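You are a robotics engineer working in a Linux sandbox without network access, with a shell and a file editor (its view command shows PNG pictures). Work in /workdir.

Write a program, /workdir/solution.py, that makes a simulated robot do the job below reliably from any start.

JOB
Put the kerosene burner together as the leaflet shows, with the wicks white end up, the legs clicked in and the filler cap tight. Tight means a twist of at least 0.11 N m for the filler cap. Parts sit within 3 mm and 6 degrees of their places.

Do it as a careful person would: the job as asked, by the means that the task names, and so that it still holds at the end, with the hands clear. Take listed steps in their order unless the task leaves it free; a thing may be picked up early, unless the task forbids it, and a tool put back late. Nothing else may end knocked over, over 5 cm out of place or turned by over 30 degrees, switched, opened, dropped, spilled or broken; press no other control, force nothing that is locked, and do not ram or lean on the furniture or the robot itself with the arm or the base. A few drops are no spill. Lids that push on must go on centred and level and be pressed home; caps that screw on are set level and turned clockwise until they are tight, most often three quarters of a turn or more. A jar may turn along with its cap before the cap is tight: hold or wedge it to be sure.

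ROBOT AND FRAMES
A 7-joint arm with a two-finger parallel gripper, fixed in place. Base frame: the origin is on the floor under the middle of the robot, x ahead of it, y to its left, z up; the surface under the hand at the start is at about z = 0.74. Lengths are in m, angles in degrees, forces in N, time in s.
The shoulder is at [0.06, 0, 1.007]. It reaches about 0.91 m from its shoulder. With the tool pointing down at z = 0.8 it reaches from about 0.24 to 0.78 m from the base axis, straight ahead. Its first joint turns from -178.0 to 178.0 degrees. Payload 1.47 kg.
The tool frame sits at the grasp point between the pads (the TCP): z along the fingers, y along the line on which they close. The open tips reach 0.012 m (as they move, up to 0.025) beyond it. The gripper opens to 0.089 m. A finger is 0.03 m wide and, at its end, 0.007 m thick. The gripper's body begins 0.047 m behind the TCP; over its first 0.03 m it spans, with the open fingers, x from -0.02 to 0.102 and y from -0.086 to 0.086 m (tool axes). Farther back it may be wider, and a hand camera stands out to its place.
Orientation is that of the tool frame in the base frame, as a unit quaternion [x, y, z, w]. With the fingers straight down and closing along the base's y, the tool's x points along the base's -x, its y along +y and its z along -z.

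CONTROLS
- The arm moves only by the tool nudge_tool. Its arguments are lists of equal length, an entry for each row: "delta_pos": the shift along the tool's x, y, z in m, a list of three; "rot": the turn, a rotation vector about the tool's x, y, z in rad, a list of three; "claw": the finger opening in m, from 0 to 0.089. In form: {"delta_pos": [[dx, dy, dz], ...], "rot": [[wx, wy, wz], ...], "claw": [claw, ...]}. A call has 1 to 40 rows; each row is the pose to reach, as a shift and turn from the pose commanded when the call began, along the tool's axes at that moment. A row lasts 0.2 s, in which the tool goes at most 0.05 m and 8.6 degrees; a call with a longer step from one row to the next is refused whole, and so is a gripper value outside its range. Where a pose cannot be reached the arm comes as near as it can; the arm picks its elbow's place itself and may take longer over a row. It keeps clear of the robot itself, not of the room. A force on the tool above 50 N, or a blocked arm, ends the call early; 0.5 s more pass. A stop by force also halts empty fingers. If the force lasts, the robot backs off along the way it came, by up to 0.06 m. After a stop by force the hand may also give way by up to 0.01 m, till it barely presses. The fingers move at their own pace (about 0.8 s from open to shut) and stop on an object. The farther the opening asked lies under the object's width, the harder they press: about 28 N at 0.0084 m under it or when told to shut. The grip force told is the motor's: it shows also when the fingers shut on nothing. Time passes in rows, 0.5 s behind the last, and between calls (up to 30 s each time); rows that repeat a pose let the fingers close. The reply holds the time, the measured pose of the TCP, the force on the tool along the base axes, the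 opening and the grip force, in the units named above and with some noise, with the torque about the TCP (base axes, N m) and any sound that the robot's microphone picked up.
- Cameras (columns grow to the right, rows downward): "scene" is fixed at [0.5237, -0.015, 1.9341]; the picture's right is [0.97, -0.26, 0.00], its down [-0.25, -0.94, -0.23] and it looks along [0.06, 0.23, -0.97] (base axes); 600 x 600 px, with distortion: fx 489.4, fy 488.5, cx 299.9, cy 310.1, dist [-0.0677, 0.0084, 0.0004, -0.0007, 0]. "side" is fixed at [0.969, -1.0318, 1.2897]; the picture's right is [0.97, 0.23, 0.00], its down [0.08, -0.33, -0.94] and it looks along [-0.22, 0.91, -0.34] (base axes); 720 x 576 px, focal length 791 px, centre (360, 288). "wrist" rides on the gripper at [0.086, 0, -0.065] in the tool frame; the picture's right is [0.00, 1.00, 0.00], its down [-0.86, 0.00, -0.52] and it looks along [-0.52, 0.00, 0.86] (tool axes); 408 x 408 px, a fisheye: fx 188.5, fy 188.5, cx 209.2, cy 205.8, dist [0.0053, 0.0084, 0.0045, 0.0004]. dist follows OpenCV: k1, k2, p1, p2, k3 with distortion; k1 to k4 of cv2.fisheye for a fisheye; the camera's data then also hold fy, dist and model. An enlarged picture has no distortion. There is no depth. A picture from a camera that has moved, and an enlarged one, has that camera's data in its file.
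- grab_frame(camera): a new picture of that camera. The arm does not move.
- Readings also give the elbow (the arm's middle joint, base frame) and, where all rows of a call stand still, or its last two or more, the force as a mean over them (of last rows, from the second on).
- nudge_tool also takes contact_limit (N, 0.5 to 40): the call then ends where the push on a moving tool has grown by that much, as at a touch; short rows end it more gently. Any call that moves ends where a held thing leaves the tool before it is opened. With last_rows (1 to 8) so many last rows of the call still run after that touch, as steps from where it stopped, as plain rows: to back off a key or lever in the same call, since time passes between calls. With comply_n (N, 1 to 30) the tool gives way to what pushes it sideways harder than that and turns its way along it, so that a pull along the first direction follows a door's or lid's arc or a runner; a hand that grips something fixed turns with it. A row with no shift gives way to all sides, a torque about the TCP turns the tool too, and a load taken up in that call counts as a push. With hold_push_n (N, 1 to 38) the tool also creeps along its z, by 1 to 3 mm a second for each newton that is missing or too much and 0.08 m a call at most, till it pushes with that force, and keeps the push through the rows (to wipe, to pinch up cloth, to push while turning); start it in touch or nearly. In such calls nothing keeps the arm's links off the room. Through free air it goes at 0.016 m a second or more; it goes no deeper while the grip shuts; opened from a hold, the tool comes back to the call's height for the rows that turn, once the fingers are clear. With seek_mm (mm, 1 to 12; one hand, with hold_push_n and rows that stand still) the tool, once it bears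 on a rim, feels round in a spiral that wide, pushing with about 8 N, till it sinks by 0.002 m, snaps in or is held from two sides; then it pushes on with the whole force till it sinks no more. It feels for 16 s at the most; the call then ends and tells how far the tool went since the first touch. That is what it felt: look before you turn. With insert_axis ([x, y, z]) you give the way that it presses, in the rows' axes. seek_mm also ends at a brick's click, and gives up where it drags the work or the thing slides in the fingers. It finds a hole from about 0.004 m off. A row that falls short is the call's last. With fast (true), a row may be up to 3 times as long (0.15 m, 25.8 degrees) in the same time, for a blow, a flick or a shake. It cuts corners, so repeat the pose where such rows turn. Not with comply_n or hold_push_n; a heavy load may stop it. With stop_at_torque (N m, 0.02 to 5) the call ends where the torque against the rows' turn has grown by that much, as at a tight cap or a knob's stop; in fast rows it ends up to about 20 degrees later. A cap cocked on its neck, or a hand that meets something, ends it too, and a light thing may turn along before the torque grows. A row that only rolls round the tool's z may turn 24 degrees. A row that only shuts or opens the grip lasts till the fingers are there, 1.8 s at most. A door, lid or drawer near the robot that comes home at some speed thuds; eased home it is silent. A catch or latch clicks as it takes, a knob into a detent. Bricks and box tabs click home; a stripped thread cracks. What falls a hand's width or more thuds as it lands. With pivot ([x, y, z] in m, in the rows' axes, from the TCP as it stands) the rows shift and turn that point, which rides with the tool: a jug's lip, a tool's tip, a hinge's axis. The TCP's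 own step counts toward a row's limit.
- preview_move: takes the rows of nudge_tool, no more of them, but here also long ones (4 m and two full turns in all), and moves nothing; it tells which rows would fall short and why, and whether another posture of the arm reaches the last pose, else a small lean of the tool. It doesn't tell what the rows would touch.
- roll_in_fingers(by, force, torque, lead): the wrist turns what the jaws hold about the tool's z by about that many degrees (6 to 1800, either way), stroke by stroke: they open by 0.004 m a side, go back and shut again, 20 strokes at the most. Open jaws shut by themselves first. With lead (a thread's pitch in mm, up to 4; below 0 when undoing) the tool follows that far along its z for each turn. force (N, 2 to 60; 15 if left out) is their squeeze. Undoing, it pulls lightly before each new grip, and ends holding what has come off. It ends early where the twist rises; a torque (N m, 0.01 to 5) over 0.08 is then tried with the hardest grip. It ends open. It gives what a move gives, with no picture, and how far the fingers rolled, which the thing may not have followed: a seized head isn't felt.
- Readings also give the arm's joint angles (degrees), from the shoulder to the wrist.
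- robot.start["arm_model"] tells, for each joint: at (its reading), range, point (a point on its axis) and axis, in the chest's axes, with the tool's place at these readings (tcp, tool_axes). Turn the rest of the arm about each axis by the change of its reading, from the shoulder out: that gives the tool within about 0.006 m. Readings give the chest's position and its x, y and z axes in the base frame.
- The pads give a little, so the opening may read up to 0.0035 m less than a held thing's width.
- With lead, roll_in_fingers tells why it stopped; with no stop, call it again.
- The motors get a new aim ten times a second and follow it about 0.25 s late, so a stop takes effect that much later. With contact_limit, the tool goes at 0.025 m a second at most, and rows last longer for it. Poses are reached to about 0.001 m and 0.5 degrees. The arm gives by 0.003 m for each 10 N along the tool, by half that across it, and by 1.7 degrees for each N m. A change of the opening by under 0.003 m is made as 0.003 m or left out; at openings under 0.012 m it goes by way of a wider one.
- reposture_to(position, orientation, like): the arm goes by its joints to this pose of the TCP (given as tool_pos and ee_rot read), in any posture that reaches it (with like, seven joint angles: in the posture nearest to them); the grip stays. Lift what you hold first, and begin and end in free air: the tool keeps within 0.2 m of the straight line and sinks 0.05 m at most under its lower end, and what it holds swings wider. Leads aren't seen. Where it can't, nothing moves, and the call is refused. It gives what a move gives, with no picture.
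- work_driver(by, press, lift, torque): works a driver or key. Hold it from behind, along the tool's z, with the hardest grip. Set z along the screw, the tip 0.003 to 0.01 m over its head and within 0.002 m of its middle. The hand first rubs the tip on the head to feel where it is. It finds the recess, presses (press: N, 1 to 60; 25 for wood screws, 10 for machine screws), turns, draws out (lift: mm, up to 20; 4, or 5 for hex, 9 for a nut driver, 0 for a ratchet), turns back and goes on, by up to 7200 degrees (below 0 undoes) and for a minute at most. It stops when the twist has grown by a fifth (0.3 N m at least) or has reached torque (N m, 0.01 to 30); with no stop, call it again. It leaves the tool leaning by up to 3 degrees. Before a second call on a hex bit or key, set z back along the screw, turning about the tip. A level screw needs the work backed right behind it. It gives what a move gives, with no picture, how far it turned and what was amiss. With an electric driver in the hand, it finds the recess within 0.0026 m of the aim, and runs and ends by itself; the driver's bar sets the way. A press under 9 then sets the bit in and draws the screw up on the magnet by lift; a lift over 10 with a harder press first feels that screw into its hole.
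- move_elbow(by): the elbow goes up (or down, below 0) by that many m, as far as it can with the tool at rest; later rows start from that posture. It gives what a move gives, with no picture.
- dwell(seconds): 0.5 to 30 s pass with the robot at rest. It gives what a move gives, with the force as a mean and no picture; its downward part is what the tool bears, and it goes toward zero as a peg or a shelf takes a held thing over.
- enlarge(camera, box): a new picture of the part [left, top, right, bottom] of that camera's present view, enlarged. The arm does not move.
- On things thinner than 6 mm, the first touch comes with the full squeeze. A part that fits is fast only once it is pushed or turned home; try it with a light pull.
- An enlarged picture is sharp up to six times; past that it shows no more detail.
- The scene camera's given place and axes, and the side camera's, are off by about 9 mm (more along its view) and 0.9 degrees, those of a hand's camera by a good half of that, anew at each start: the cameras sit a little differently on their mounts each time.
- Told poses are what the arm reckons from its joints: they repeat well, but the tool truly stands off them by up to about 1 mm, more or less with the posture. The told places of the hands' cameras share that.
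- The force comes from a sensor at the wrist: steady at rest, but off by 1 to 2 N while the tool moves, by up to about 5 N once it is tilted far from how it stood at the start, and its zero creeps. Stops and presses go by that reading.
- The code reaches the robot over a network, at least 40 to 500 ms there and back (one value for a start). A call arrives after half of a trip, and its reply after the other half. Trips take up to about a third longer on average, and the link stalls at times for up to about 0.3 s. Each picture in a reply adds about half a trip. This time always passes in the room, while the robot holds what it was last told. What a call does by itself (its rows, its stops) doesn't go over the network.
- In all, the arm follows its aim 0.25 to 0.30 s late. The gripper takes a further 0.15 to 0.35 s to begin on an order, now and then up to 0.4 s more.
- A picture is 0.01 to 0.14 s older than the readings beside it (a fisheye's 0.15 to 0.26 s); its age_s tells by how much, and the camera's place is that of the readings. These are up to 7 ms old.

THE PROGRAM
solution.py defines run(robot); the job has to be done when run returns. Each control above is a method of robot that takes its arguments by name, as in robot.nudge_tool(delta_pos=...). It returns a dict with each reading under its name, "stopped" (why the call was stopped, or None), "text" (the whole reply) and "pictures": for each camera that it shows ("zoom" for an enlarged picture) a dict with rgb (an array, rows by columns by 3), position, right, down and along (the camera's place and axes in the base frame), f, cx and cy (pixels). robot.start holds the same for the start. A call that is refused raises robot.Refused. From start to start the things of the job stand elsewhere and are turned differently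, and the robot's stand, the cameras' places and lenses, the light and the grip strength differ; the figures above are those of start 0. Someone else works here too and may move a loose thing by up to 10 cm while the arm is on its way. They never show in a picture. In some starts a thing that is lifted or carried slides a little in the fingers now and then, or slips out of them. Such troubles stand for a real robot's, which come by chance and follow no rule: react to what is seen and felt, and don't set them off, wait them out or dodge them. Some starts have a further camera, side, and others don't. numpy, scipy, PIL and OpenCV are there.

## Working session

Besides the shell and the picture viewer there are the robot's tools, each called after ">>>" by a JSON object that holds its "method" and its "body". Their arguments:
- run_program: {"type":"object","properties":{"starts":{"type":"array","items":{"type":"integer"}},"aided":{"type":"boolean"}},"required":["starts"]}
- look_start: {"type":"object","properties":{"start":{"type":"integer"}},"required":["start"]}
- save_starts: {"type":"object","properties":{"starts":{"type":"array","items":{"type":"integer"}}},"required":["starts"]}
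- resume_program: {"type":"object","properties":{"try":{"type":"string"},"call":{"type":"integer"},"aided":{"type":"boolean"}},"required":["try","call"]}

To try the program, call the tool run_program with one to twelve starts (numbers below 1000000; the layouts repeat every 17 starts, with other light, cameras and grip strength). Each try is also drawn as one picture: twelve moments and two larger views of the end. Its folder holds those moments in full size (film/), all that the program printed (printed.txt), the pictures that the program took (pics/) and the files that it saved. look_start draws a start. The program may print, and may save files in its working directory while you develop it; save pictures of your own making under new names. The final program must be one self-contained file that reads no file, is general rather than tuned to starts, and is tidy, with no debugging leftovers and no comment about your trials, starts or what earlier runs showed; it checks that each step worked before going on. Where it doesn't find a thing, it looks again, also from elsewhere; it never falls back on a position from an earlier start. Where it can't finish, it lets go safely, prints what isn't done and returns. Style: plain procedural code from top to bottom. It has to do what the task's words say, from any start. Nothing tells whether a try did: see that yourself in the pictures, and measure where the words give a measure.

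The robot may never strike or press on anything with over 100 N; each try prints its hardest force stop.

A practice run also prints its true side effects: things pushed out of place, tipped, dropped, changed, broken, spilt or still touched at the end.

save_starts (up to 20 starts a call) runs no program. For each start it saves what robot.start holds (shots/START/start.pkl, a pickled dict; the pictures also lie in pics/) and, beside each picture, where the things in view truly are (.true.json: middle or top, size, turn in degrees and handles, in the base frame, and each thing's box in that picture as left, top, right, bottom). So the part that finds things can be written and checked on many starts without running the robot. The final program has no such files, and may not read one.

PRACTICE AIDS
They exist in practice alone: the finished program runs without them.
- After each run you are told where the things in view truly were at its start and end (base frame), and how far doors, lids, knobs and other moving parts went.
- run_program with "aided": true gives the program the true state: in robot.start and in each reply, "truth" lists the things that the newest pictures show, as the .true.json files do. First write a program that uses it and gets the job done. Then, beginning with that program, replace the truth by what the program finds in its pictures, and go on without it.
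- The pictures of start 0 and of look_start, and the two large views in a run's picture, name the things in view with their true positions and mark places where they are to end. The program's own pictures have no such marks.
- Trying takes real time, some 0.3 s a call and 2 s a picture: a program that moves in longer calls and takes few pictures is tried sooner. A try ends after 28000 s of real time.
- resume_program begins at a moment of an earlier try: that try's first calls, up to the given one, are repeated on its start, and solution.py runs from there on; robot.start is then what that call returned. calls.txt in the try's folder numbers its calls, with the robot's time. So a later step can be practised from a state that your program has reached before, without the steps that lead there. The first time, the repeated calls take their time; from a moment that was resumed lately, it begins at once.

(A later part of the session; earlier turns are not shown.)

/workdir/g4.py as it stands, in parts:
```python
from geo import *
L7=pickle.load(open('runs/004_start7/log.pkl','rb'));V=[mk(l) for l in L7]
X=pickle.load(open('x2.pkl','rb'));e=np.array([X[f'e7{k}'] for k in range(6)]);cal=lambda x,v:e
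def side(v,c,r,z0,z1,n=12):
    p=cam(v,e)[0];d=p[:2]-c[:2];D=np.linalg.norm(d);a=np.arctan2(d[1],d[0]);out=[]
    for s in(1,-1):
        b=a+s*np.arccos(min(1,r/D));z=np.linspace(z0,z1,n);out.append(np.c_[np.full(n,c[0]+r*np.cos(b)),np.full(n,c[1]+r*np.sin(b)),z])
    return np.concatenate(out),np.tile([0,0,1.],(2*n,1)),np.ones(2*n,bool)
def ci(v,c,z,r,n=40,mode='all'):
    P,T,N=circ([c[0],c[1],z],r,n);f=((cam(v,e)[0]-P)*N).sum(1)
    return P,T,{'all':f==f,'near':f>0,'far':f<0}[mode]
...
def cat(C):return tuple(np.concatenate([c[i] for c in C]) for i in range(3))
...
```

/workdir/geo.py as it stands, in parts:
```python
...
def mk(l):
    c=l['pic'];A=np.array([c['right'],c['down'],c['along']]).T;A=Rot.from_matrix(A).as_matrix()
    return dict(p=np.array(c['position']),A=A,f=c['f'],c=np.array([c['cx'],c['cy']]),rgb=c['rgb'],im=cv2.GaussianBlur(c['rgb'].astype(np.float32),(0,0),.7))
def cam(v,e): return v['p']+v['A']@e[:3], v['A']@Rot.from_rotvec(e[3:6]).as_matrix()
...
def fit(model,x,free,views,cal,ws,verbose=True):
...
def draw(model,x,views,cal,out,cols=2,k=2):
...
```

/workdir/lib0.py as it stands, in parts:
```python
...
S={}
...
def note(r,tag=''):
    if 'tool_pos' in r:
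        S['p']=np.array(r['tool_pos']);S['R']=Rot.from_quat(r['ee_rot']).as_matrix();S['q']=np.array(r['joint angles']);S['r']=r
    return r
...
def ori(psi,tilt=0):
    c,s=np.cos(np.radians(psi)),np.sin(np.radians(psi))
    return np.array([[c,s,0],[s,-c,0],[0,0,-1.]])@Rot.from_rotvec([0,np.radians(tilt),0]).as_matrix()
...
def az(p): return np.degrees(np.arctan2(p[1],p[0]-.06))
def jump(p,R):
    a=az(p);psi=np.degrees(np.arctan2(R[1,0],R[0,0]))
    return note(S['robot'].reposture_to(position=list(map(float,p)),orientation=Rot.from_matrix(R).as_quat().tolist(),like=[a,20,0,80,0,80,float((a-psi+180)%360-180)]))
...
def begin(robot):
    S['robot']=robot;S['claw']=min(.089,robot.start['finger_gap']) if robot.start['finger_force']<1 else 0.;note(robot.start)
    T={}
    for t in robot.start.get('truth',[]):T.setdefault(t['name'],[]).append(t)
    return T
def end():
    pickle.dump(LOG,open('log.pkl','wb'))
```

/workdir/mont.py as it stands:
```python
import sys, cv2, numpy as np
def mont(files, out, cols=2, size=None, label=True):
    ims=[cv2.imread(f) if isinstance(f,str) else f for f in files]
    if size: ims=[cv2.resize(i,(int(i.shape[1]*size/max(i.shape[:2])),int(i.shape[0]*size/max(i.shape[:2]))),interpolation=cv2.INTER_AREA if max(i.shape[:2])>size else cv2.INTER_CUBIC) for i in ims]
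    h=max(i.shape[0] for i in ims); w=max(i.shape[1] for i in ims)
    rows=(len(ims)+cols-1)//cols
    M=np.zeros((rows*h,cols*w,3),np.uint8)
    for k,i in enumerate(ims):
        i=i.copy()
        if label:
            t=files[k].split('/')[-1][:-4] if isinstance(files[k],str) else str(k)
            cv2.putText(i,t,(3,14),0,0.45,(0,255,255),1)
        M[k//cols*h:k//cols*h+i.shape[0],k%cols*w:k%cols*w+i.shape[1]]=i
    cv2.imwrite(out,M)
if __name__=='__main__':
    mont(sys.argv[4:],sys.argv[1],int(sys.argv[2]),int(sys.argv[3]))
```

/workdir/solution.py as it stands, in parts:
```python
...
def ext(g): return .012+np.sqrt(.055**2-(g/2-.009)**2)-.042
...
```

```bash
cd /workdir; f=runs/005_start7/printed.txt; sed -n '66,152p' $f | grep -v ' dwell \| err ' | sed 's/the force on the tool changed by as much as was asked.*//; s/\[.mean force.*//' | cut -c1-260; python3 - <<'E'
import pickle,cv2
from mont import mont
L=pickle.load(open('runs/005_start7/log.pkl','rb'))
print([(k,l['tag']) for k,l in enumerate(L)])
ims=[]
for k,l in enumerate(L):
    i=cv2.cvtColor(l['pic']['rgb'],cv2.COLOR_RGB2BGR);cv2.putText(i,f"{k} {l['tag']}",(3,14),0,0.5,(0,255,255),1);ims.append(i)
mont(ims[:3],'v/b.png',3,560,False)
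sel=[k for k,l in enumerate(L) if k in range(4,11) or (k>26 and 'pre' not in l['tag'])]
mont([ims[k] for k in sel if k<45 or k>48][:24],'v/a.png',6,300,False)
E
```

```text
open t247.3 p[0.4473, 0.4065, 0.8881] F[0.5, -0.1, 0.3] T[0.02, 0.07, 0.0] gap0.0216 gf0.1 stop=None 
wick down t258.5 p[0.2743, 0.522, 0.8033] F[0.3, 0.1, 0.2] T[-0.01, 0.05, -0.01] gap0.0248 gf0.1 stop=None []
wick grip t260.0 p[0.2743, 0.5219, 0.8033] F[0.2, 0.0, 0.2] T[0.0, 0.04, 0.0] gap0.012 gf26.8 stop=None 
wick lift t263.1 p[0.2749, 0.5203, 0.8432] F[0.4, -0.3, 0.2] T[0.03, 0.06, -0.01] gap0.012 gf27.0 stop=None []
wick nominal touch z 0.888918120870984
wick put t273.4 p[0.4254, 0.4338, 0.8892] F[0.3, -0.4, 1.1] T[0.05, 0.04, 0.0] gap0.012 gf26.8 stop=stopped in row 5: 
open t276.1 p[0.4254, 0.4336, 0.8893] F[0.4, -0.3, 0.2] T[0.05, 0.06, -0.01] gap0.0216 gf0.0 stop=None 
   truth [([0.415, 0.399, 0.788], 129.0, 0, [0.74, 0.837]), ([0.39, 0.423, 0.833], 44.0, 0, [0.806, 0.861]), ([0.377, 0.391, 0.833], -74.0, 0, [0.806, 0.861]), ([-0.214, -1.693, 0.006], 147.0, 90, [-0.002, 0.014]), ([0.433, 0.37, 0.833], 33.0, 0, [0.806, 0.861
inner down t289.4 p[0.0332, 0.5179, 0.82] F[0.2, -0.5, 0.6] T[0.05, 0.02, -0.01] gap0.0699 gf0.1 stop=stopped in row 7: 
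inner grip t291.9 p[0.0334, 0.5183, 0.8204] F[0.3, -0.1, 0.2] T[0.01, 0.04, -0.01] gap0.0 gf22.3 stop=None 
inner lift t295.0 p[0.0329, 0.5173, 0.8548] F[0.6, 0.1, -0.1] T[0.0, 0.09, -0.01] gap0.0 gf21.5 stop=None []
inner nominal touch z 0.9119150262212918
inner put t307.2 p[0.4126, 0.4004, 0.8995] F[0.4, -0.1, 0.3] T[0.02, 0.05, 0.0] gap0.0 gf22.2 stop=None []
open t310.5 p[0.4126, 0.4007, 0.8994] F[0.5, -0.3, 0.0] T[0.04, 0.08, -0.02] gap0.0616 gf0.0 stop=None 
outer down t324.0 p[0.3269, 0.5971, 0.8259] F[0.3, -0.3, 0.1] T[0.05, 0.06, 0.0] gap0.02 gf0.1 stop=None []
outer grip t325.5 p[0.3269, 0.5971, 0.8261] F[0.1, -0.4, 0.4] T[0.02, 0.0, 0.0] gap0.0052 gf25.5 stop=None 
outer lift t328.6 p[0.3266, 0.5978, 0.8651] F[0.2, -0.2, -0.8] T[-0.03, 0.05, 0.0] gap0.0052 gf25.7 stop=None []
outer nominal touch z 0.9152586398650021
outer put t339.1 p[0.3831, 0.3665, 0.9158] F[0.5, -0.3, 0.4] T[0.01, 0.14, 0.0] gap0.0052 gf25.7 stop=stopped in row 4: 
open t341.8 p[0.3832, 0.3666, 0.9159] F[0.6, -0.5, 0.0] T[0.07, 0.09, -0.01] gap0.012 gf0.0 stop=None 
   truth [([0.415, 0.399, 0.788], 129.0, 0, [0.74, 0.837]), ([0.117, 0.509, 0.775], -17.0, 0, [0.74, 0.81]), ([0.412, 0.397, 0.862], -50.0, 0, [0.824, 0.9])]
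spreader down t356.2 p[0.6458, 0.0369, 0.7774] F[0.3, -0.2, 0.1] T[0.03, 0.05, 0.0] gap0.03 gf0.0 stop=None []
spreader grip t357.9 p[0.6461, 0.0367, 0.7776] F[0.7, -0.3, 0.5] T[0.0, 0.04, 0.0] gap0.014 gf26.0 stop=None 
spreader lift t361.0 p[0.6449, 0.0362, 0.8161] F[0.1, -0.1, -0.5] T[0.01, 0.02, 0.0] gap0.014 gf27.0 stop=None []
spreader nominal touch z 0.9369636243346452
spreader put t372.6 p[0.4136, 0.4012, 0.9249] F[0.3, -0.4, -0.3] T[0.05, 0.05, -0.01] gap0.014 gf27.3 stop=None []
open t375.3 p[0.4136, 0.4012, 0.9251] F[0.4, -0.4, -0.1] T[0.05, 0.05, -0.01] gap0.0256 gf0.0 stop=None 
jacket down t387.2 p[0.0863, 0.6077, 0.8482] F[0.5, -0.1, 0.1] T[0.02, 0.07, 0.0] gap0.0196 gf0.1 stop=None []
jacket grip t388.9 p[0.086, 0.6078, 0.8482] F[0.1, 0.1, 0.2] T[-0.03, 0.04, 0.01] gap0.0044 gf25.5 stop=None 
jacket lift t392.2 p[0.0858, 0.6068, 0.8883] F[0.4, -0.1, -1.6] T[-0.07, 0.07, -0.01] gap0.0044 gf25.3 stop=None []
jacket nominal touch z 0.932258639865002
jacket put t403.7 p[0.3756, 0.3579, 0.9323] F[0.2, 0.0, 0.1] T[-0.01, 0.07, -0.01] gap0.0044 gf25.3 stop=stopped in row 5: 
open t406.3 p[0.3749, 0.3574, 0.9322] F[0.0, -0.4, 0.5] T[0.0, 0.06, -0.01] gap0.012 gf0.4 stop=None 
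   truth [([0.415, 0.399, 0.788], 129.0, 0, [0.74, 0.837]), ([0.412, 0.397, 0.866], -33.0, 0, [0.818, 0.914]), ([0.411, 0.394, 0.852], 118.0, 12, [0.832, 0.873])]
leg down t419.7 p[0.4854, 0.1916, 0.8665] F[0.2, -0.1, -0.1] T[0.01, 0.03, 0.0] gap0.03 gf0.0 stop=None []
leg grip t421.4 p[0.4853, 0.1916, 0.8666] F[0.1, 0.0, 0.0] T[0.03, 0.06, 0.0] gap0.0148 gf26.6 stop=None 
leg lift t424.8 p[0.4862, 0.1907, 0.9072] F[0.4, -0.2, -0.7] T[0.03, 0.05, -0.01] gap0.0148 gf26.7 stop=None []
leg nominal touch z 0.9359795416495991
leg put t437.0 p[0.342, 0.3421, 0.9251] F[0.8, -0.3, 17.3] T[0.07, 0.06, 0.0] gap0.0148 gf27.1 stop=None []
back t440.2 p[0.339, 0.3394, 0.9249] F[1.1, 0.8, 2.5] T[0.11, -0.03, 0.0] gap0.0148 gf26.9 stop=None []
open t442.0 p[0.3389, 0.3393, 0.9241] F[0.5, -0.1, -0.1] T[0.01, 0.07, -0.01] gap0.0276 gf0.1 stop=None 
leg down t454.4 p[0.5196, 0.1553, 0.8667] F[0.3, -0.3, -0.1] T[0.03, 0.05, 0.0] gap0.0308 gf0.1 stop=None []
leg grip t455.9 p[0.5196, 0.1554, 0.8668] F[0.4, 0.0, -0.1] T[0.04, 0.09, 0.0] gap0.0148 gf27.1 stop=None 
leg lift t459.2 p[0.5198, 0.1545, 0.9073] F[0.3, 0.1, -0.4] T[-0.01, 0.04, -0.01] gap0.0148 gf27.0 stop=None []
leg nominal touch z 0.9359795416495991
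leg put t471.9 p[0.5073, 0.3678, 0.9291] F[-0.8, -3.4, 20.0] T[-0.32, 0.22, 0.01] gap0.0152 gf27.3 stop=None []
back t475.1 p[0.5068, 0.3669, 0.9291] F[1.5, -0.9, 6.5] T[-0.03, -0.04, 0.0] gap0.0148 gf26.7 stop=None []
open t477.0 p[0.5066, 0.3668, 0.9292] F[0.5, -0.3, 0.3] T[0.04, 0.08, 0.0] gap0.0276 gf0.0 stop=None 
leg down t489.6 p[0.5536, 0.1183, 0.8678] F[0.5, -0.3, 0.0] T[0.04, 0.07, -0.01] gap0.0308 gf0.0 stop=None []
leg grip t491.3 p[0.5536, 0.1184, 0.868] F[0.3, -0.1, 0.2] T[0.06, 0.1, -0.01] gap0.0148 gf27.3 stop=None 
[(0, 'hand'), (1, 'hand'), (2, 'hand'), (3, 'cap pre'), (4, 'cap held0'), (5, 'cap hover'), (6, 'cap on'), (7, 'cap done'), (8, 'wick pre'), (9, 'wick held0'), (10, 'wick hover'), (11, 'wick pre'), (12, 'wick held0'), (13, 'wick hover'), (14, 'wick pre'), (15, 'wick held0'), (16, 'wick hover'), (17, 'wick pre'), (18, 'wick held0'), (19, 'wick hover'), (20, 'wick pre'), (21, 'wick held0'), (22, 'wick hover'), (23, 'wick pre'), (24, 'wick held0'), (25, 'wick hover'), (26, 'wicks'), (27, 'inner pre'), (28, 'inner held0'), (29, 'inner hover'), (30, 'outer pre'), (31, 'outer held0'), (32, 'outer hover'), (33, 'tubes'), (34, 'spreader pre'), (35, 'spreader held0'), (36, 'spreader hover'), (37, 'jacket pre'), (38, 'jacket held0'), (39, 'jacket hover'), (40, 'jacket'), (41, 'leg pre'), (42, 'leg held0'), (43, 'leg hover'), (44, 'leg pre'), (45, 'leg held0'), (46, 'leg hover'), (47, 'leg pre'), (48, 'leg held0'), (49, 'leg hover'), (50, 'ring pre'), (51, 'ring held0'), (52, 'ring held'), (53, 'ring hover'), (54, 'ring on'), (55, 'end')]
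```

View /workdir/v/a.png

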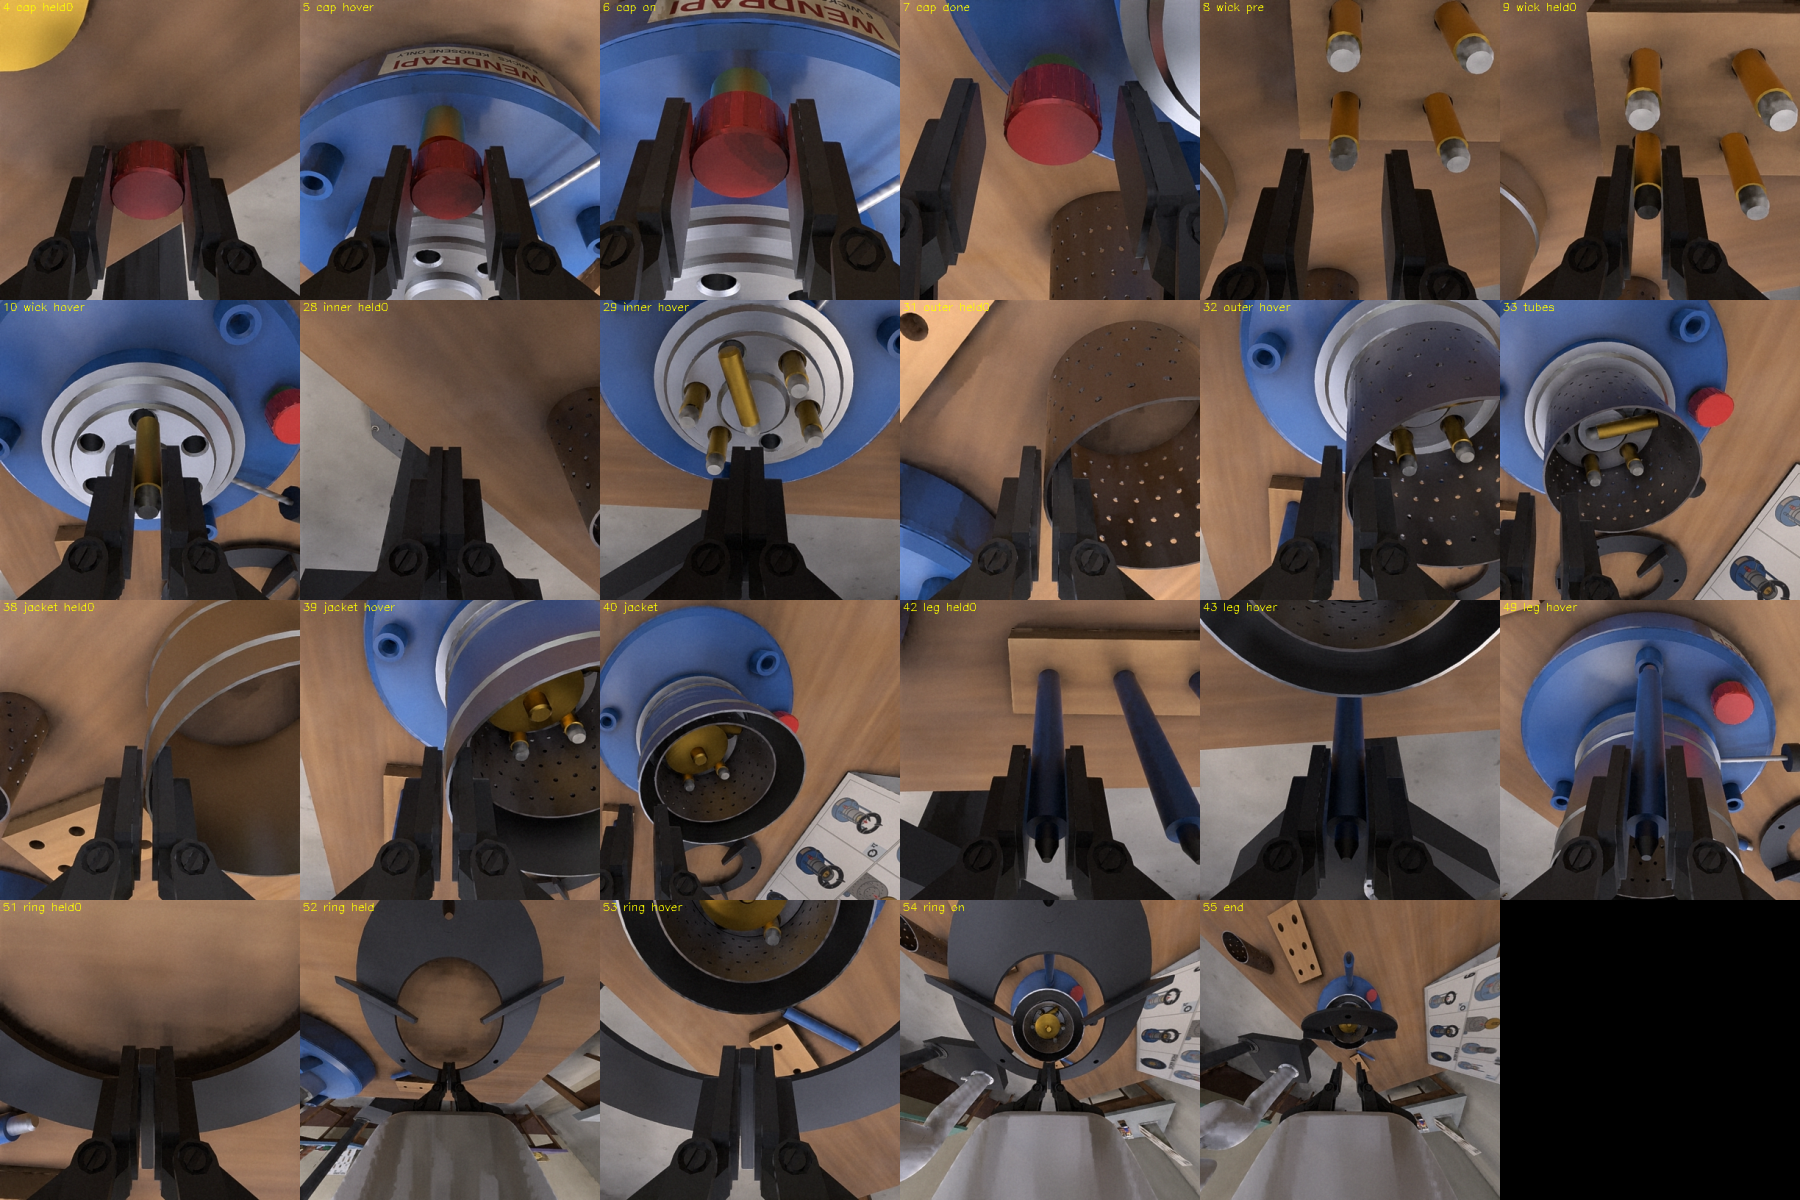

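View /workdir/v/b.png

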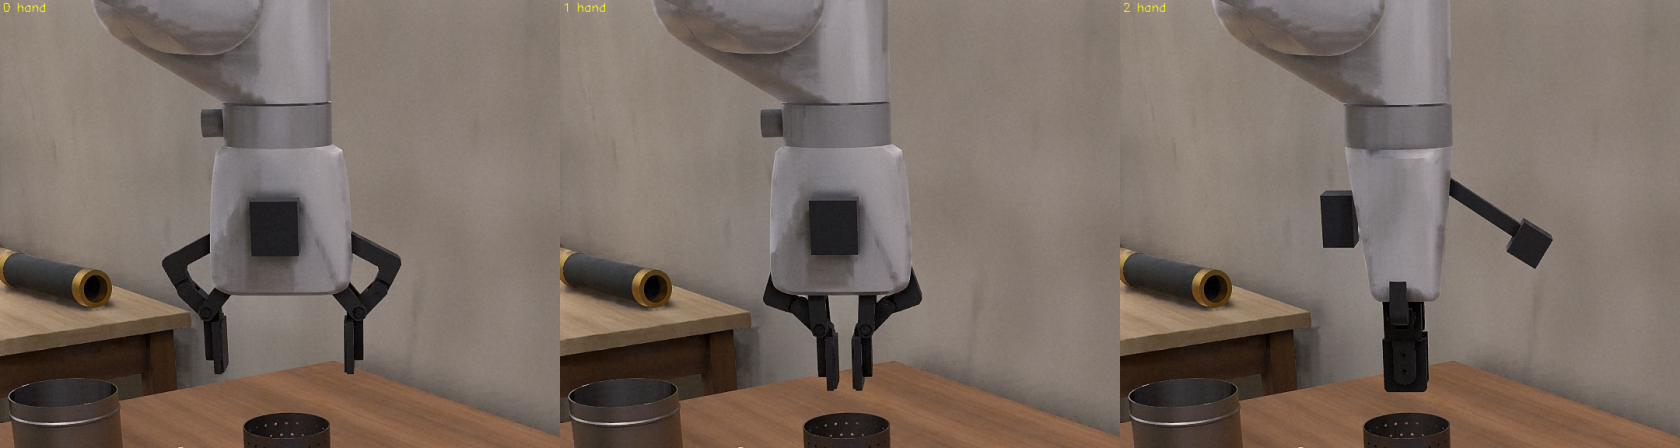

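```bash
cd /workdir
cat > e4.py <<'E'
def run(robot):
    T=begin(robot);np.set_printoptions(suppress=True,linewidth=200)
    P=np.array([.55,.25,.93]);R=ori(az(P));jump(P,R)
    cmd=[P.copy()]
    def rep(tag,r): print(tag,r['time_s'],((S['p']-cmd[0])*1e3).round(1),np.degrees(Rot.from_matrix(R.T@S['R']).as_rotvec()).round(2),r['joint angles'])
    rep('jump',S['r'])
    def go(d,n=1,hold=0,**kw):
        d=np.array(d)*1e-3;cmd[0]=cmd[0]+d;dd=R.T@d
        D=[(dd*(k+1)/n).tolist() for k in range(n)];D+=D[-1:]*hold
        rep(f'{d*1e3} n{n} h{hold} {kw}',note(robot.nudge_tool(delta_pos=D,rot=[[0,0,0]]*len(D),claw=[.089]*len(D),**kw)))
    go([0,0,0]);go([0,0,0],3);rep('dwell',note(robot.dwell(seconds=2)))
    for k in range(3):go([0,0,20],2);go([0,0,-20],2)
    for k in range(6):go([0,0,-1])
    for k in range(8):go([.3,0,0])
    for k in range(5):go([-.3,0,0])
    for k in range(5):go([0,.3,0])
    for k in range(3):go([0,0,20],2);go([0,0,-20],10,contact_limit=5)
    for k in range(2):go([0,0,20],2);go([0,0,-20],10,comply_n=1.5)
    end()
E
cat lib0.py e4.py > solution.py
python3 - <<'E'
import pickle,cv2
from mont import mont
L=pickle.load(open('runs/005_start7/log.pkl','rb'))
mont([cv2.cvtColor(L[k]['pic']['rgb'],cv2.COLOR_RGB2BGR) for k in (27,35,36,49)],'v/a.png',4,408,False)
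E
```

```text
(no output)
```

>>> {"method": "run_program", "body": {"starts": [7]}}

```text
start 7: the program ran to its end; ended at 55 s after 44 calls; force stops 0; side effects: none; picture: runs/006_start7/film.png
truly, at the start (base frame, m): kerosene tank middle [0.415, 0.405, 0.788], turned 130.0 degrees; wick tube middle [0.201, 0.58, 0.771], turned -65.0 degrees; wick tube middle [0.219, 0.542, 0.771], turned -65.0 degrees; wick tube middle [0.236, 0.504, 0.771], turned -65.0 degrees; wick tube middle [0.239, 0.598, 0.771], turned -65.0 degrees; wick tube middle [0.257, 0.56, 0.771], turned -65.0 degrees; wick tube middle [0.274, 0.522, 0.771], turned -65.0 degrees; inner flame tube middle [0.033, 0.518, 0.775], turned -25.0 degrees; outer flame tube middle [0.345, 0.64, 0.778], turned -33.0 degrees; burner jacket middle [0.087, 0.666, 0.788], turned 8.0 degrees; flame spreader middle [0.645, 0.037, 0.752], turned 64.0 degrees; pot ring middle [0.713, 0.237, 0.756], turned -41.0 degrees; burner leg middle [0.485, 0.192, 0.813], turned -47.0 degrees; burner leg middle [0.519, 0.156, 0.813], turned -47.0 degrees; burner leg middle [0.553, 0.119, 0.813], turned -47.0 degrees; filler cap middle [0.563, -0.009, 0.748], turned 32.0 degrees
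truly, at the end (base frame, m): kerosene tank middle [0.415, 0.405, 0.788], turned 130.0 degrees; wick tube middle [0.201, 0.58, 0.771], turned -65.0 degrees; wick tube middle [0.219, 0.542, 0.771], turned -65.0 degrees; wick tube middle [0.236, 0.504, 0.771], turned -65.0 degrees; wick tube middle [0.239, 0.598, 0.771], turned -65.0 degrees; wick tube middle [0.257, 0.56, 0.771], turned -65.0 degrees; wick tube middle [0.274, 0.522, 0.771], turned -65.0 degrees; inner flame tube middle [0.033, 0.518, 0.775], turned -25.0 degrees; outer flame tube middle [0.345, 0.64, 0.778], turned -33.0 degrees; burner jacket middle [0.087, 0.666, 0.788], turned 8.0 degrees; flame spreader middle [0.645, 0.037, 0.752], turned 64.0 degrees; pot ring middle [0.713, 0.237, 0.756], turned -41.0 degrees; burner leg middle [0.485, 0.192, 0.813], turned -47.0 degrees; burner leg middle [0.519, 0.156, 0.813], turned -47.0 degrees; burner leg middle [0.553, 0.119, 0.813], turned -47.0 degrees; filler cap middle [0.563, -0.009, 0.748], turned 32.0 degrees
 -0.22  0.07] [26.4, 17.9, 0.6, 101.1, -0.2, 61.2, 0.1]
[0.3 0.  0. ] n1 h0 {} 25.9 [0.  0.7 0.3] [ 0.05 -0.22  0.07] [26.4, 17.9, 0.6, 101.1, -0.2, 61.1, 0.1]
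[0.3 0.  0. ] n1 h0 {} 26.9 [-0.2  0.7  0.3] [ 0.05 -0.22  0.07] [26.4, 17.9, 0.6, 101.1, -0.2, 61.1, 0.1]
[-0.3  0.   0. ] n1 h0 {} 27.8 [0.1 0.6 0.3] [ 0.05 -0.22  0.07] [26.4, 17.9, 0.6, 101.1, -0.2, 61.1, 0.1]
[-0.3  0.   0. ] n1 h0 {} 28.6 [0.4 0.6 0.3] [ 0.05 -0.22  0.07] [26.4, 17.9, 0.6, 101.1, -0.2, 61.1, 0.1]
[-0.3  0.   0. ] n1 h0 {} 29.5 [0.7 0.7 0.3] [ 0.05 -0.22  0.07] [26.4, 17.9, 0.6, 101.1, -0.2, 61.1, 0.1]
[-0.3  0.   0. ] n1 h0 {} 30.4 [-0.3  0.   0.2] [ 0.05 -0.22  0.07] [26.4, 17.6, 0.7, 101.5, -0.2, 61.0, 0.1]
[-0.3  0.   0. ] n1 h0 {} 31.3 [0.1 0.  0.1] [ 0.05 -0.22  0.07] [26.4, 17.6, 0.7, 101.5, -0.2, 61.0, 0.1]
[0.  0.3 0. ] n1 h0 {} 32.2 [ 0.1 -0.3  0.1] [ 0.05 -0.22  0.07] [26.4, 17.6, 0.7, 101.5, -0.2, 61.0, 0.1]
[0.  0.3 0. ] n1 h0 {} 33.1 [0.3 0.1 0.1] [ 0.05 -0.22 -0.04] [26.4, 17.8, 0.7, 101.3, -0.2, 61.1, 0.1]
[0.  0.3 0. ] n1 h0 {} 34.0 [ 0.3 -0.3  0.1] [ 0.05 -0.22  0.07] [26.4, 17.8, 0.7, 101.3, -0.2, 61.1, 0.1]
[0.  0.3 0. ] n1 h0 {} 34.9 [-0.6 -0.   0.2] [ 0.05 -0.22 -0.04] [26.5, 17.6, 0.7, 101.5, -0.2, 61.0, 0.2]
[0.  0.3 0. ] n1 h0 {} 35.9 [-0.5 -0.4  0.2] [ 0.05 -0.22  0.07] [26.5, 17.6, 0.7, 101.5, -0.2, 61.0, 0.2]
[ 0.  0. 20.] n2 h0 {} 36.9 [-0.3  0.3 -0.5] [ 0.03 -0.11  0.07] [26.4, 16.7, 0.8, 99.5, -0.2, 63.9, 0.3]
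[  0.   0. -20.] n10 h0 {'contact_limit': 5} 39.6 [ 0.2  0.5 -0.6] [ 0.05 -0.22  0.07] [26.4, 17.9, 0.9, 101.3, -0.3, 61.1, 0.3]
[ 0.  0. 20.] n2 h0 {} 40.7 [ 0.2  0.2 -0.2] [ 0.03 -0.11  0.07] [26.3, 16.8, 0.9, 99.4, -0.3, 63.9, 0.3]
[  0.   0. -20.] n10 h0 {'contact_limit': 5} 43.4 [ 0.2  0.6 -0.4] [ 0.05 -0.22  0.07] [26.3, 17.9, 1.0, 101.2, -0.3, 61.1, 0.3]
[ 0.  0. 20.] n2 h0 {} 44.6 [-0.1  0.5  0.3] [ 0.03 -0.11  0.07] [26.2, 16.7, 1.1, 99.4, -0.3, 64.0, 0.3]
[  0.   0. -20.] n10 h0 {'contact_limit': 5} 47.3 [0.2 0.4 0.3] [ 0.05 -0.22  0.07] [26.1, 17.8, 1.1, 101.2, -0.4, 61.1, 0.4]
[ 0.  0. 20.] n2 h0 {} 48.4 [-0.2  0.1 -0. ] [ 0.03 -0.11  0.07] [26.1, 16.7, 1.2, 99.5, -0.3, 64.0, 0.3]
[  0.   0. -20.] n10 h0 {'comply_n': 1.5} 51.0 [0.1 0.5 0.1] [ 0.05 -0.22  0.07] [26.0, 17.8, 1.3, 101.3, -0.4, 61.1, 0.4]
[ 0.  0. 20.] n2 h0 {} 52.1 [ 0.1  0.3 -0.1] [ 0.03 -0.11  0.07] [26.0, 16.7, 1.3, 99.4, -0.4, 64.0, 0.4]
[  0.   0. -20.] n10 h0 {'comply_n': 1.5} 54.8 [-0.3 -0.6 -0.8] [ 0.05 -0.22  0.07] [25.9, 17.7, 1.4, 101.5, -0.4, 61.0, 0.4]
```

```bash
cd /workdir; cat runs/006_start7/printed.txt | head -32
```

```text
jump 2.9 [ 0.2 -0.5  0.2] [ 0.08 -0.33  0.1 ] [26.8, 17.2, 0.2, 101.0, 0.0, 62.1, 0.1]
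[0. 0. 0.] n1 h0 {} 3.8 [-0.2 -0.1  0.3] [-0.06 -0.25  0.07] [26.8, 17.2, 0.2, 101.1, 0.0, 62.1, 0.0]
[0. 0. 0.] n3 h0 {} 5.1 [-0.2 -0.1  0.3] [-0.06 -0.25  0.07] [26.8, 17.2, 0.2, 101.0, 0.0, 62.1, 0.0]
dwell 7.8 [-0.2 -0.1  0.3] [-0.06 -0.25  0.07] [26.8, 17.2, 0.2, 101.0, 0.0, 62.1, 0.0]
[ 0.  0. 20.] n2 h0 {} 8.8 [ 0.2 -0.3  0.1] [ 0.03 -0.11  0.07] [26.7, 16.2, 0.3, 99.2, 0.0, 64.8, 0.0]
[  0.   0. -20.] n2 h0 {} 9.9 [-0.4 -0.2  0.1] [ 0.05 -0.22  0.07] [26.7, 17.1, 0.4, 101.2, -0.1, 61.8, 0.1]
[ 0.  0. 20.] n2 h0 {} 11.0 [0.2 0.2 0.1] [ 0.03 -0.11  0.07] [26.6, 16.2, 0.4, 99.2, -0.1, 64.7, 0.0]
[  0.   0. -20.] n2 h0 {} 12.1 [-0.4 -0.3  0.3] [ 0.05 -0.22  0.07] [26.6, 17.1, 0.5, 101.2, -0.1, 61.9, 0.1]
[ 0.  0. 20.] n2 h0 {} 13.2 [-0.5 -0.3  0.2] [ 0.03 -0.11  0.07] [26.5, 16.1, 0.6, 99.3, -0.1, 64.7, 0.1]
[  0.   0. -20.] n2 h0 {} 14.3 [ 0.   0.3 -0.2] [ 0.05 -0.22  0.07] [26.5, 17.2, 0.7, 101.1, -0.2, 61.9, 0.1]
[ 0.  0. -1.] n1 h0 {} 15.2 [ 0.4  0.4 -0.1] [ 0.05 -0.22  0.07] [26.5, 17.3, 0.6, 101.2, -0.2, 61.7, 0.1]
[ 0.  0. -1.] n1 h0 {} 16.1 [ 0.1  0.3 -0.4] [ 0.05 -0.22  0.07] [26.5, 17.3, 0.7, 101.3, -0.2, 61.5, 0.1]
[ 0.  0. -1.] n1 h0 {} 17.0 [ 0.3  0.1 -0.3] [ 0.05 -0.22  0.07] [26.5, 17.4, 0.7, 101.4, -0.2, 61.4, 0.1]
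[ 0.  0. -1.] n1 h0 {} 17.9 [ 0.2  0.2 -0.4] [ 0.05 -0.22  0.07] [26.5, 17.4, 0.7, 101.6, -0.2, 61.2, 0.1]
[ 0.  0. -1.] n1 h0 {} 18.8 [ 0.   0.2 -0.5] [ 0.05 -0.22  0.07] [26.4, 17.5, 0.7, 101.7, -0.2, 61.0, 0.1]
[ 0.  0. -1.] n1 h0 {} 19.7 [0.  0.2 0.6] [ 0.05 -0.22  0.07] [26.4, 17.5, 0.7, 101.7, -0.2, 61.0, 0.1]
[0.3 0.  0. ] n1 h0 {} 20.6 [-0.3  0.2  0.6] [ 0.05 -0.22  0.07] [26.4, 17.5, 0.7, 101.7, -0.2, 61.0, 0.1]
[0.3 0.  0. ] n1 h0 {} 21.4 [-0.6  0.2  0.6] [ 0.05 -0.22  0.07] [26.4, 17.5, 0.7, 101.7, -0.2, 61.0, 0.1]
[0.3 0.  0. ] n1 h0 {} 22.3 [0.3 0.  0.1] [ 0.05 -0.22  0.07] [26.4, 17.6, 0.6, 101.5, -0.2, 61.0, 0.1]
[0.3 0.  0. ] n1 h0 {} 23.2 [-0.1  0.2  0. ] [ 0.05 -0.22  0.07] [26.4, 17.6, 0.6, 101.5, -0.2, 61.0, 0.1]
[0.3 0.  0. ] n1 h0 {} 24.2 [-0.4  0.2  0. ] [ 0.05 -0.22  0.07] [26.4, 17.6, 0.6, 101.5, -0.2, 61.0, 0.1]
[0.3 0.  0. ] n1 h0 {} 25.1 [0.4 0.7 0.3] [ 0.05 -0.22  0.07] [26.4, 17.9, 0.6, 101.1, -0.2, 61.2, 0.1]
[0.3 0.  0. ] n1 h0 {} 25.9 [0.  0.7 0.3] [ 0.05 -0.22  0.07] [26.4, 17.9, 0.6, 101.1, -0.2, 61.1, 0.1]
[0.3 0.  0. ] n1 h0 {} 26.9 [-0.2  0.7  0.3] [ 0.05 -0.22  0.07] [26.4, 17.9, 0.6, 101.1, -0.2, 61.1, 0.1]
[-0.3  0.   0. ] n1 h0 {} 27.8 [0.1 0.6 0.3] [ 0.05 -0.22  0.07] [26.4, 17.9, 0.6, 101.1, -0.2, 61.1, 0.1]
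[-0.3  0.   0. ] n1 h0 {} 28.6 [0.4 0.6 0.3] [ 0.05 -0.22  0.07] [26.4, 17.9, 0.6, 101.1, -0.2, 61.1, 0.1]
[-0.3  0.   0. ] n1 h0 {} 29.5 [0.7 0.7 0.3] [ 0.05 -0.22  0.07] [26.4, 17.9, 0.6, 101.1, -0.2, 61.1, 0.1]
[-0.3  0.   0. ] n1 h0 {} 30.4 [-0.3  0.   0.2] [ 0.05 -0.22  0.07] [26.4, 17.6, 0.7, 101.5, -0.2, 61.0, 0.1]
[-0.3  0.   0. ] n1 h0 {} 31.3 [0.1 0.  0.1] [ 0.05 -0.22  0.07] [26.4, 17.6, 0.7, 101.5, -0.2, 61.0, 0.1]
[0.  0.3 0. ] n1 h0 {} 32.2 [ 0.1 -0.3  0.1] [ 0.05 -0.22  0.07] [26.4, 17.6, 0.7, 101.5, -0.2, 61.0, 0.1]
[0.  0.3 0. ] n1 h0 {} 33.1 [0.3 0.1 0.1] [ 0.05 -0.22 -0.04] [26.4, 17.8, 0.7, 101.3, -0.2, 61.1, 0.1]
[0.  0.3 0. ] n1 h0 {} 34.0 [ 0.3 -0.3  0.1] [ 0.05 -0.22  0.07] [26.4, 17.8, 0.7, 101.3, -0.2, 61.1, 0.1]
```

View /workdir/v/a.png

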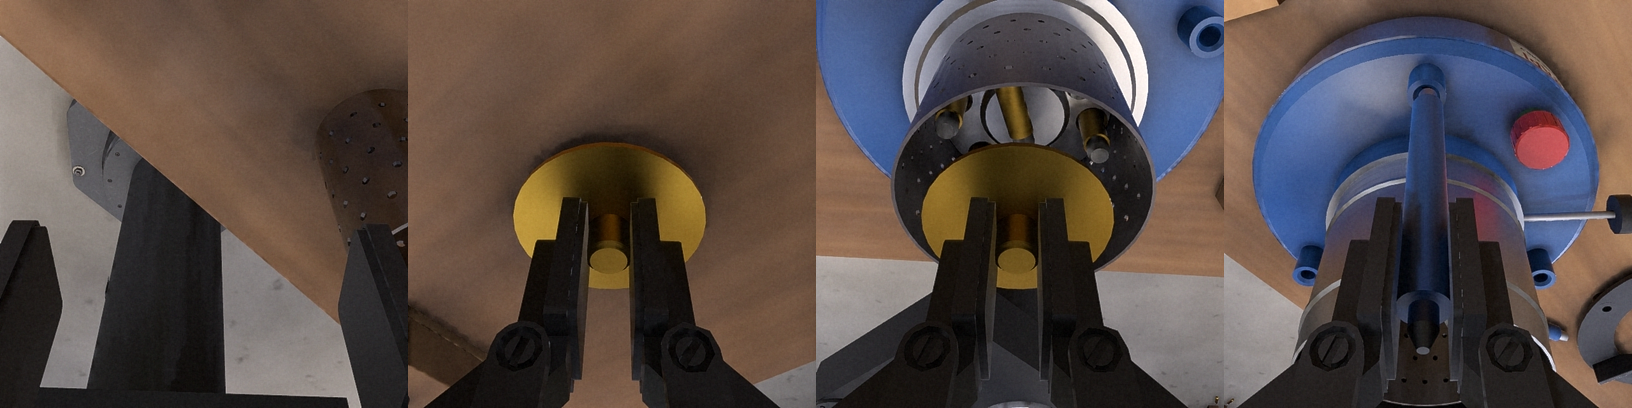

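```bash
cd /workdir
cat > g5.py <<'E'
from geo import *
import json
def tri(obs):
    A=np.zeros((3,3));b=np.zeros(3)
    for f,u in obs:
        c={k:np.array(v) for k,v in json.load(open(f'runs/002_start0/pics/{f}_zoom.json')).items()};d=c['along']+c['right']*(u[0]-c['cx'])/c['f']+c['down']*(u[1]-c['cy'])/c['f'];d/=np.linalg.norm(d)
        M=np.eye(3)-np.outer(d,d);A+=M;b+=M@c['position']
    return np.linalg.solve(A,b)
TL,TR,BR=[tri([('002',a),('001',b)]) for a,b in[((76,80),(206,26)),((584,291),(666,121)),((382,551),(474,542))]]
print(TL,TR,BR,np.linalg.norm(TL-TR),np.linalg.norm(TR-BR),TR-BR)
L7=pickle.load(open('runs/004_start7/log.pkl','rb'));V=[mk(l) for l in L7[:12:2]]
X=pickle.load(open('x2.pkl','rb'));e=np.array([X[f'e7{k}'] for k in range(6)]);cal=lambda x,v:e
src=open('g4.py').read();exec(src[src.index('def side'):src.index('ims=[]')])
C=np.array([X['x7'],X['y7']])
def pol(r,a):a=np.radians(a)+X['a7'];return C+r*np.array([np.cos(a),np.sin(a)])
def m(x,v):
    return cat([ci(v,C,x['z1'],x['r1'],90),ci(v,C,x['z2'],x['r2'],90),ci(v,C,.0+x['z0'],x['r0'],90,'near'),ci(v,pol(.095,-73),.818,x['n'],20)]+[ci(v,pol(.097,90+120*k),x[z],x[r],16) for k in range(3) for z,r in[('zs','s1'),('zb','s2')]])
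x=dict(z1=.79,r1=.12,z2=.797,r2=.112,z0=.743,r0=.12,n=.0087,zs=.815,s1=.007,zb=.813,s2=.0053)
x=fit(m,x,list(x),V,cal,[5,4,3,2,2],False);print({k:round(float(v),4) for k,v in x.items()})
draw(m,x,[V[0],V[1],V[5]],cal,'v/a.png',3,1.6)
for l in L7[:6]:c=l['pic'];print(c['f'],c['cx'],c['cy'],(l['R'].T@mk(l)['A'])[:,2].round(4),(l['R'].T@(c['position']-l['p'])).round(4))
E
python3 g5.py
```

```text
[0.86901962 0.53199793 1.01369219] [1.18437328 0.2656893  1.01014403] [1.0870028  0.15104346 0.75300145] 0.412772097670947 0.29790432649690624 [0.09737048 0.11464584 0.25714258]
{'z1': 0.7857, 'r1': 0.1213, 'z2': 0.798, 'r2': 0.1112, 'z0': 0.743, 'r0': 0.12, 'n': 0.0083, 'zs': 0.8151, 's1': 0.0071, 'zb': 0.8127, 's2': 0.0051}
233.3 203.1 315.3 [-5.177e-01 -1.000e-04  8.556e-01] [ 0.0864  0.0015 -0.0644]
461.2 202.9 361.6 [-5.176e-01 -2.000e-04  8.556e-01] [ 0.0865  0.0015 -0.0644]
334.0 204.4 195.7 [-0.5163  0.0009  0.8564] [ 0.0858  0.0014 -0.0642]
607.6 204.6 192.0 [-0.5165  0.0009  0.8563] [ 0.0858  0.0015 -0.064 ]
232.8 204.4 312.8 [-5.148e-01 -2.000e-04  8.573e-01] [ 0.0875  0.0005 -0.0643]
457.7 204.5 359.0 [-5.148e-01 -1.000e-04  8.573e-01] [ 0.0873  0.0005 -0.0644]
```

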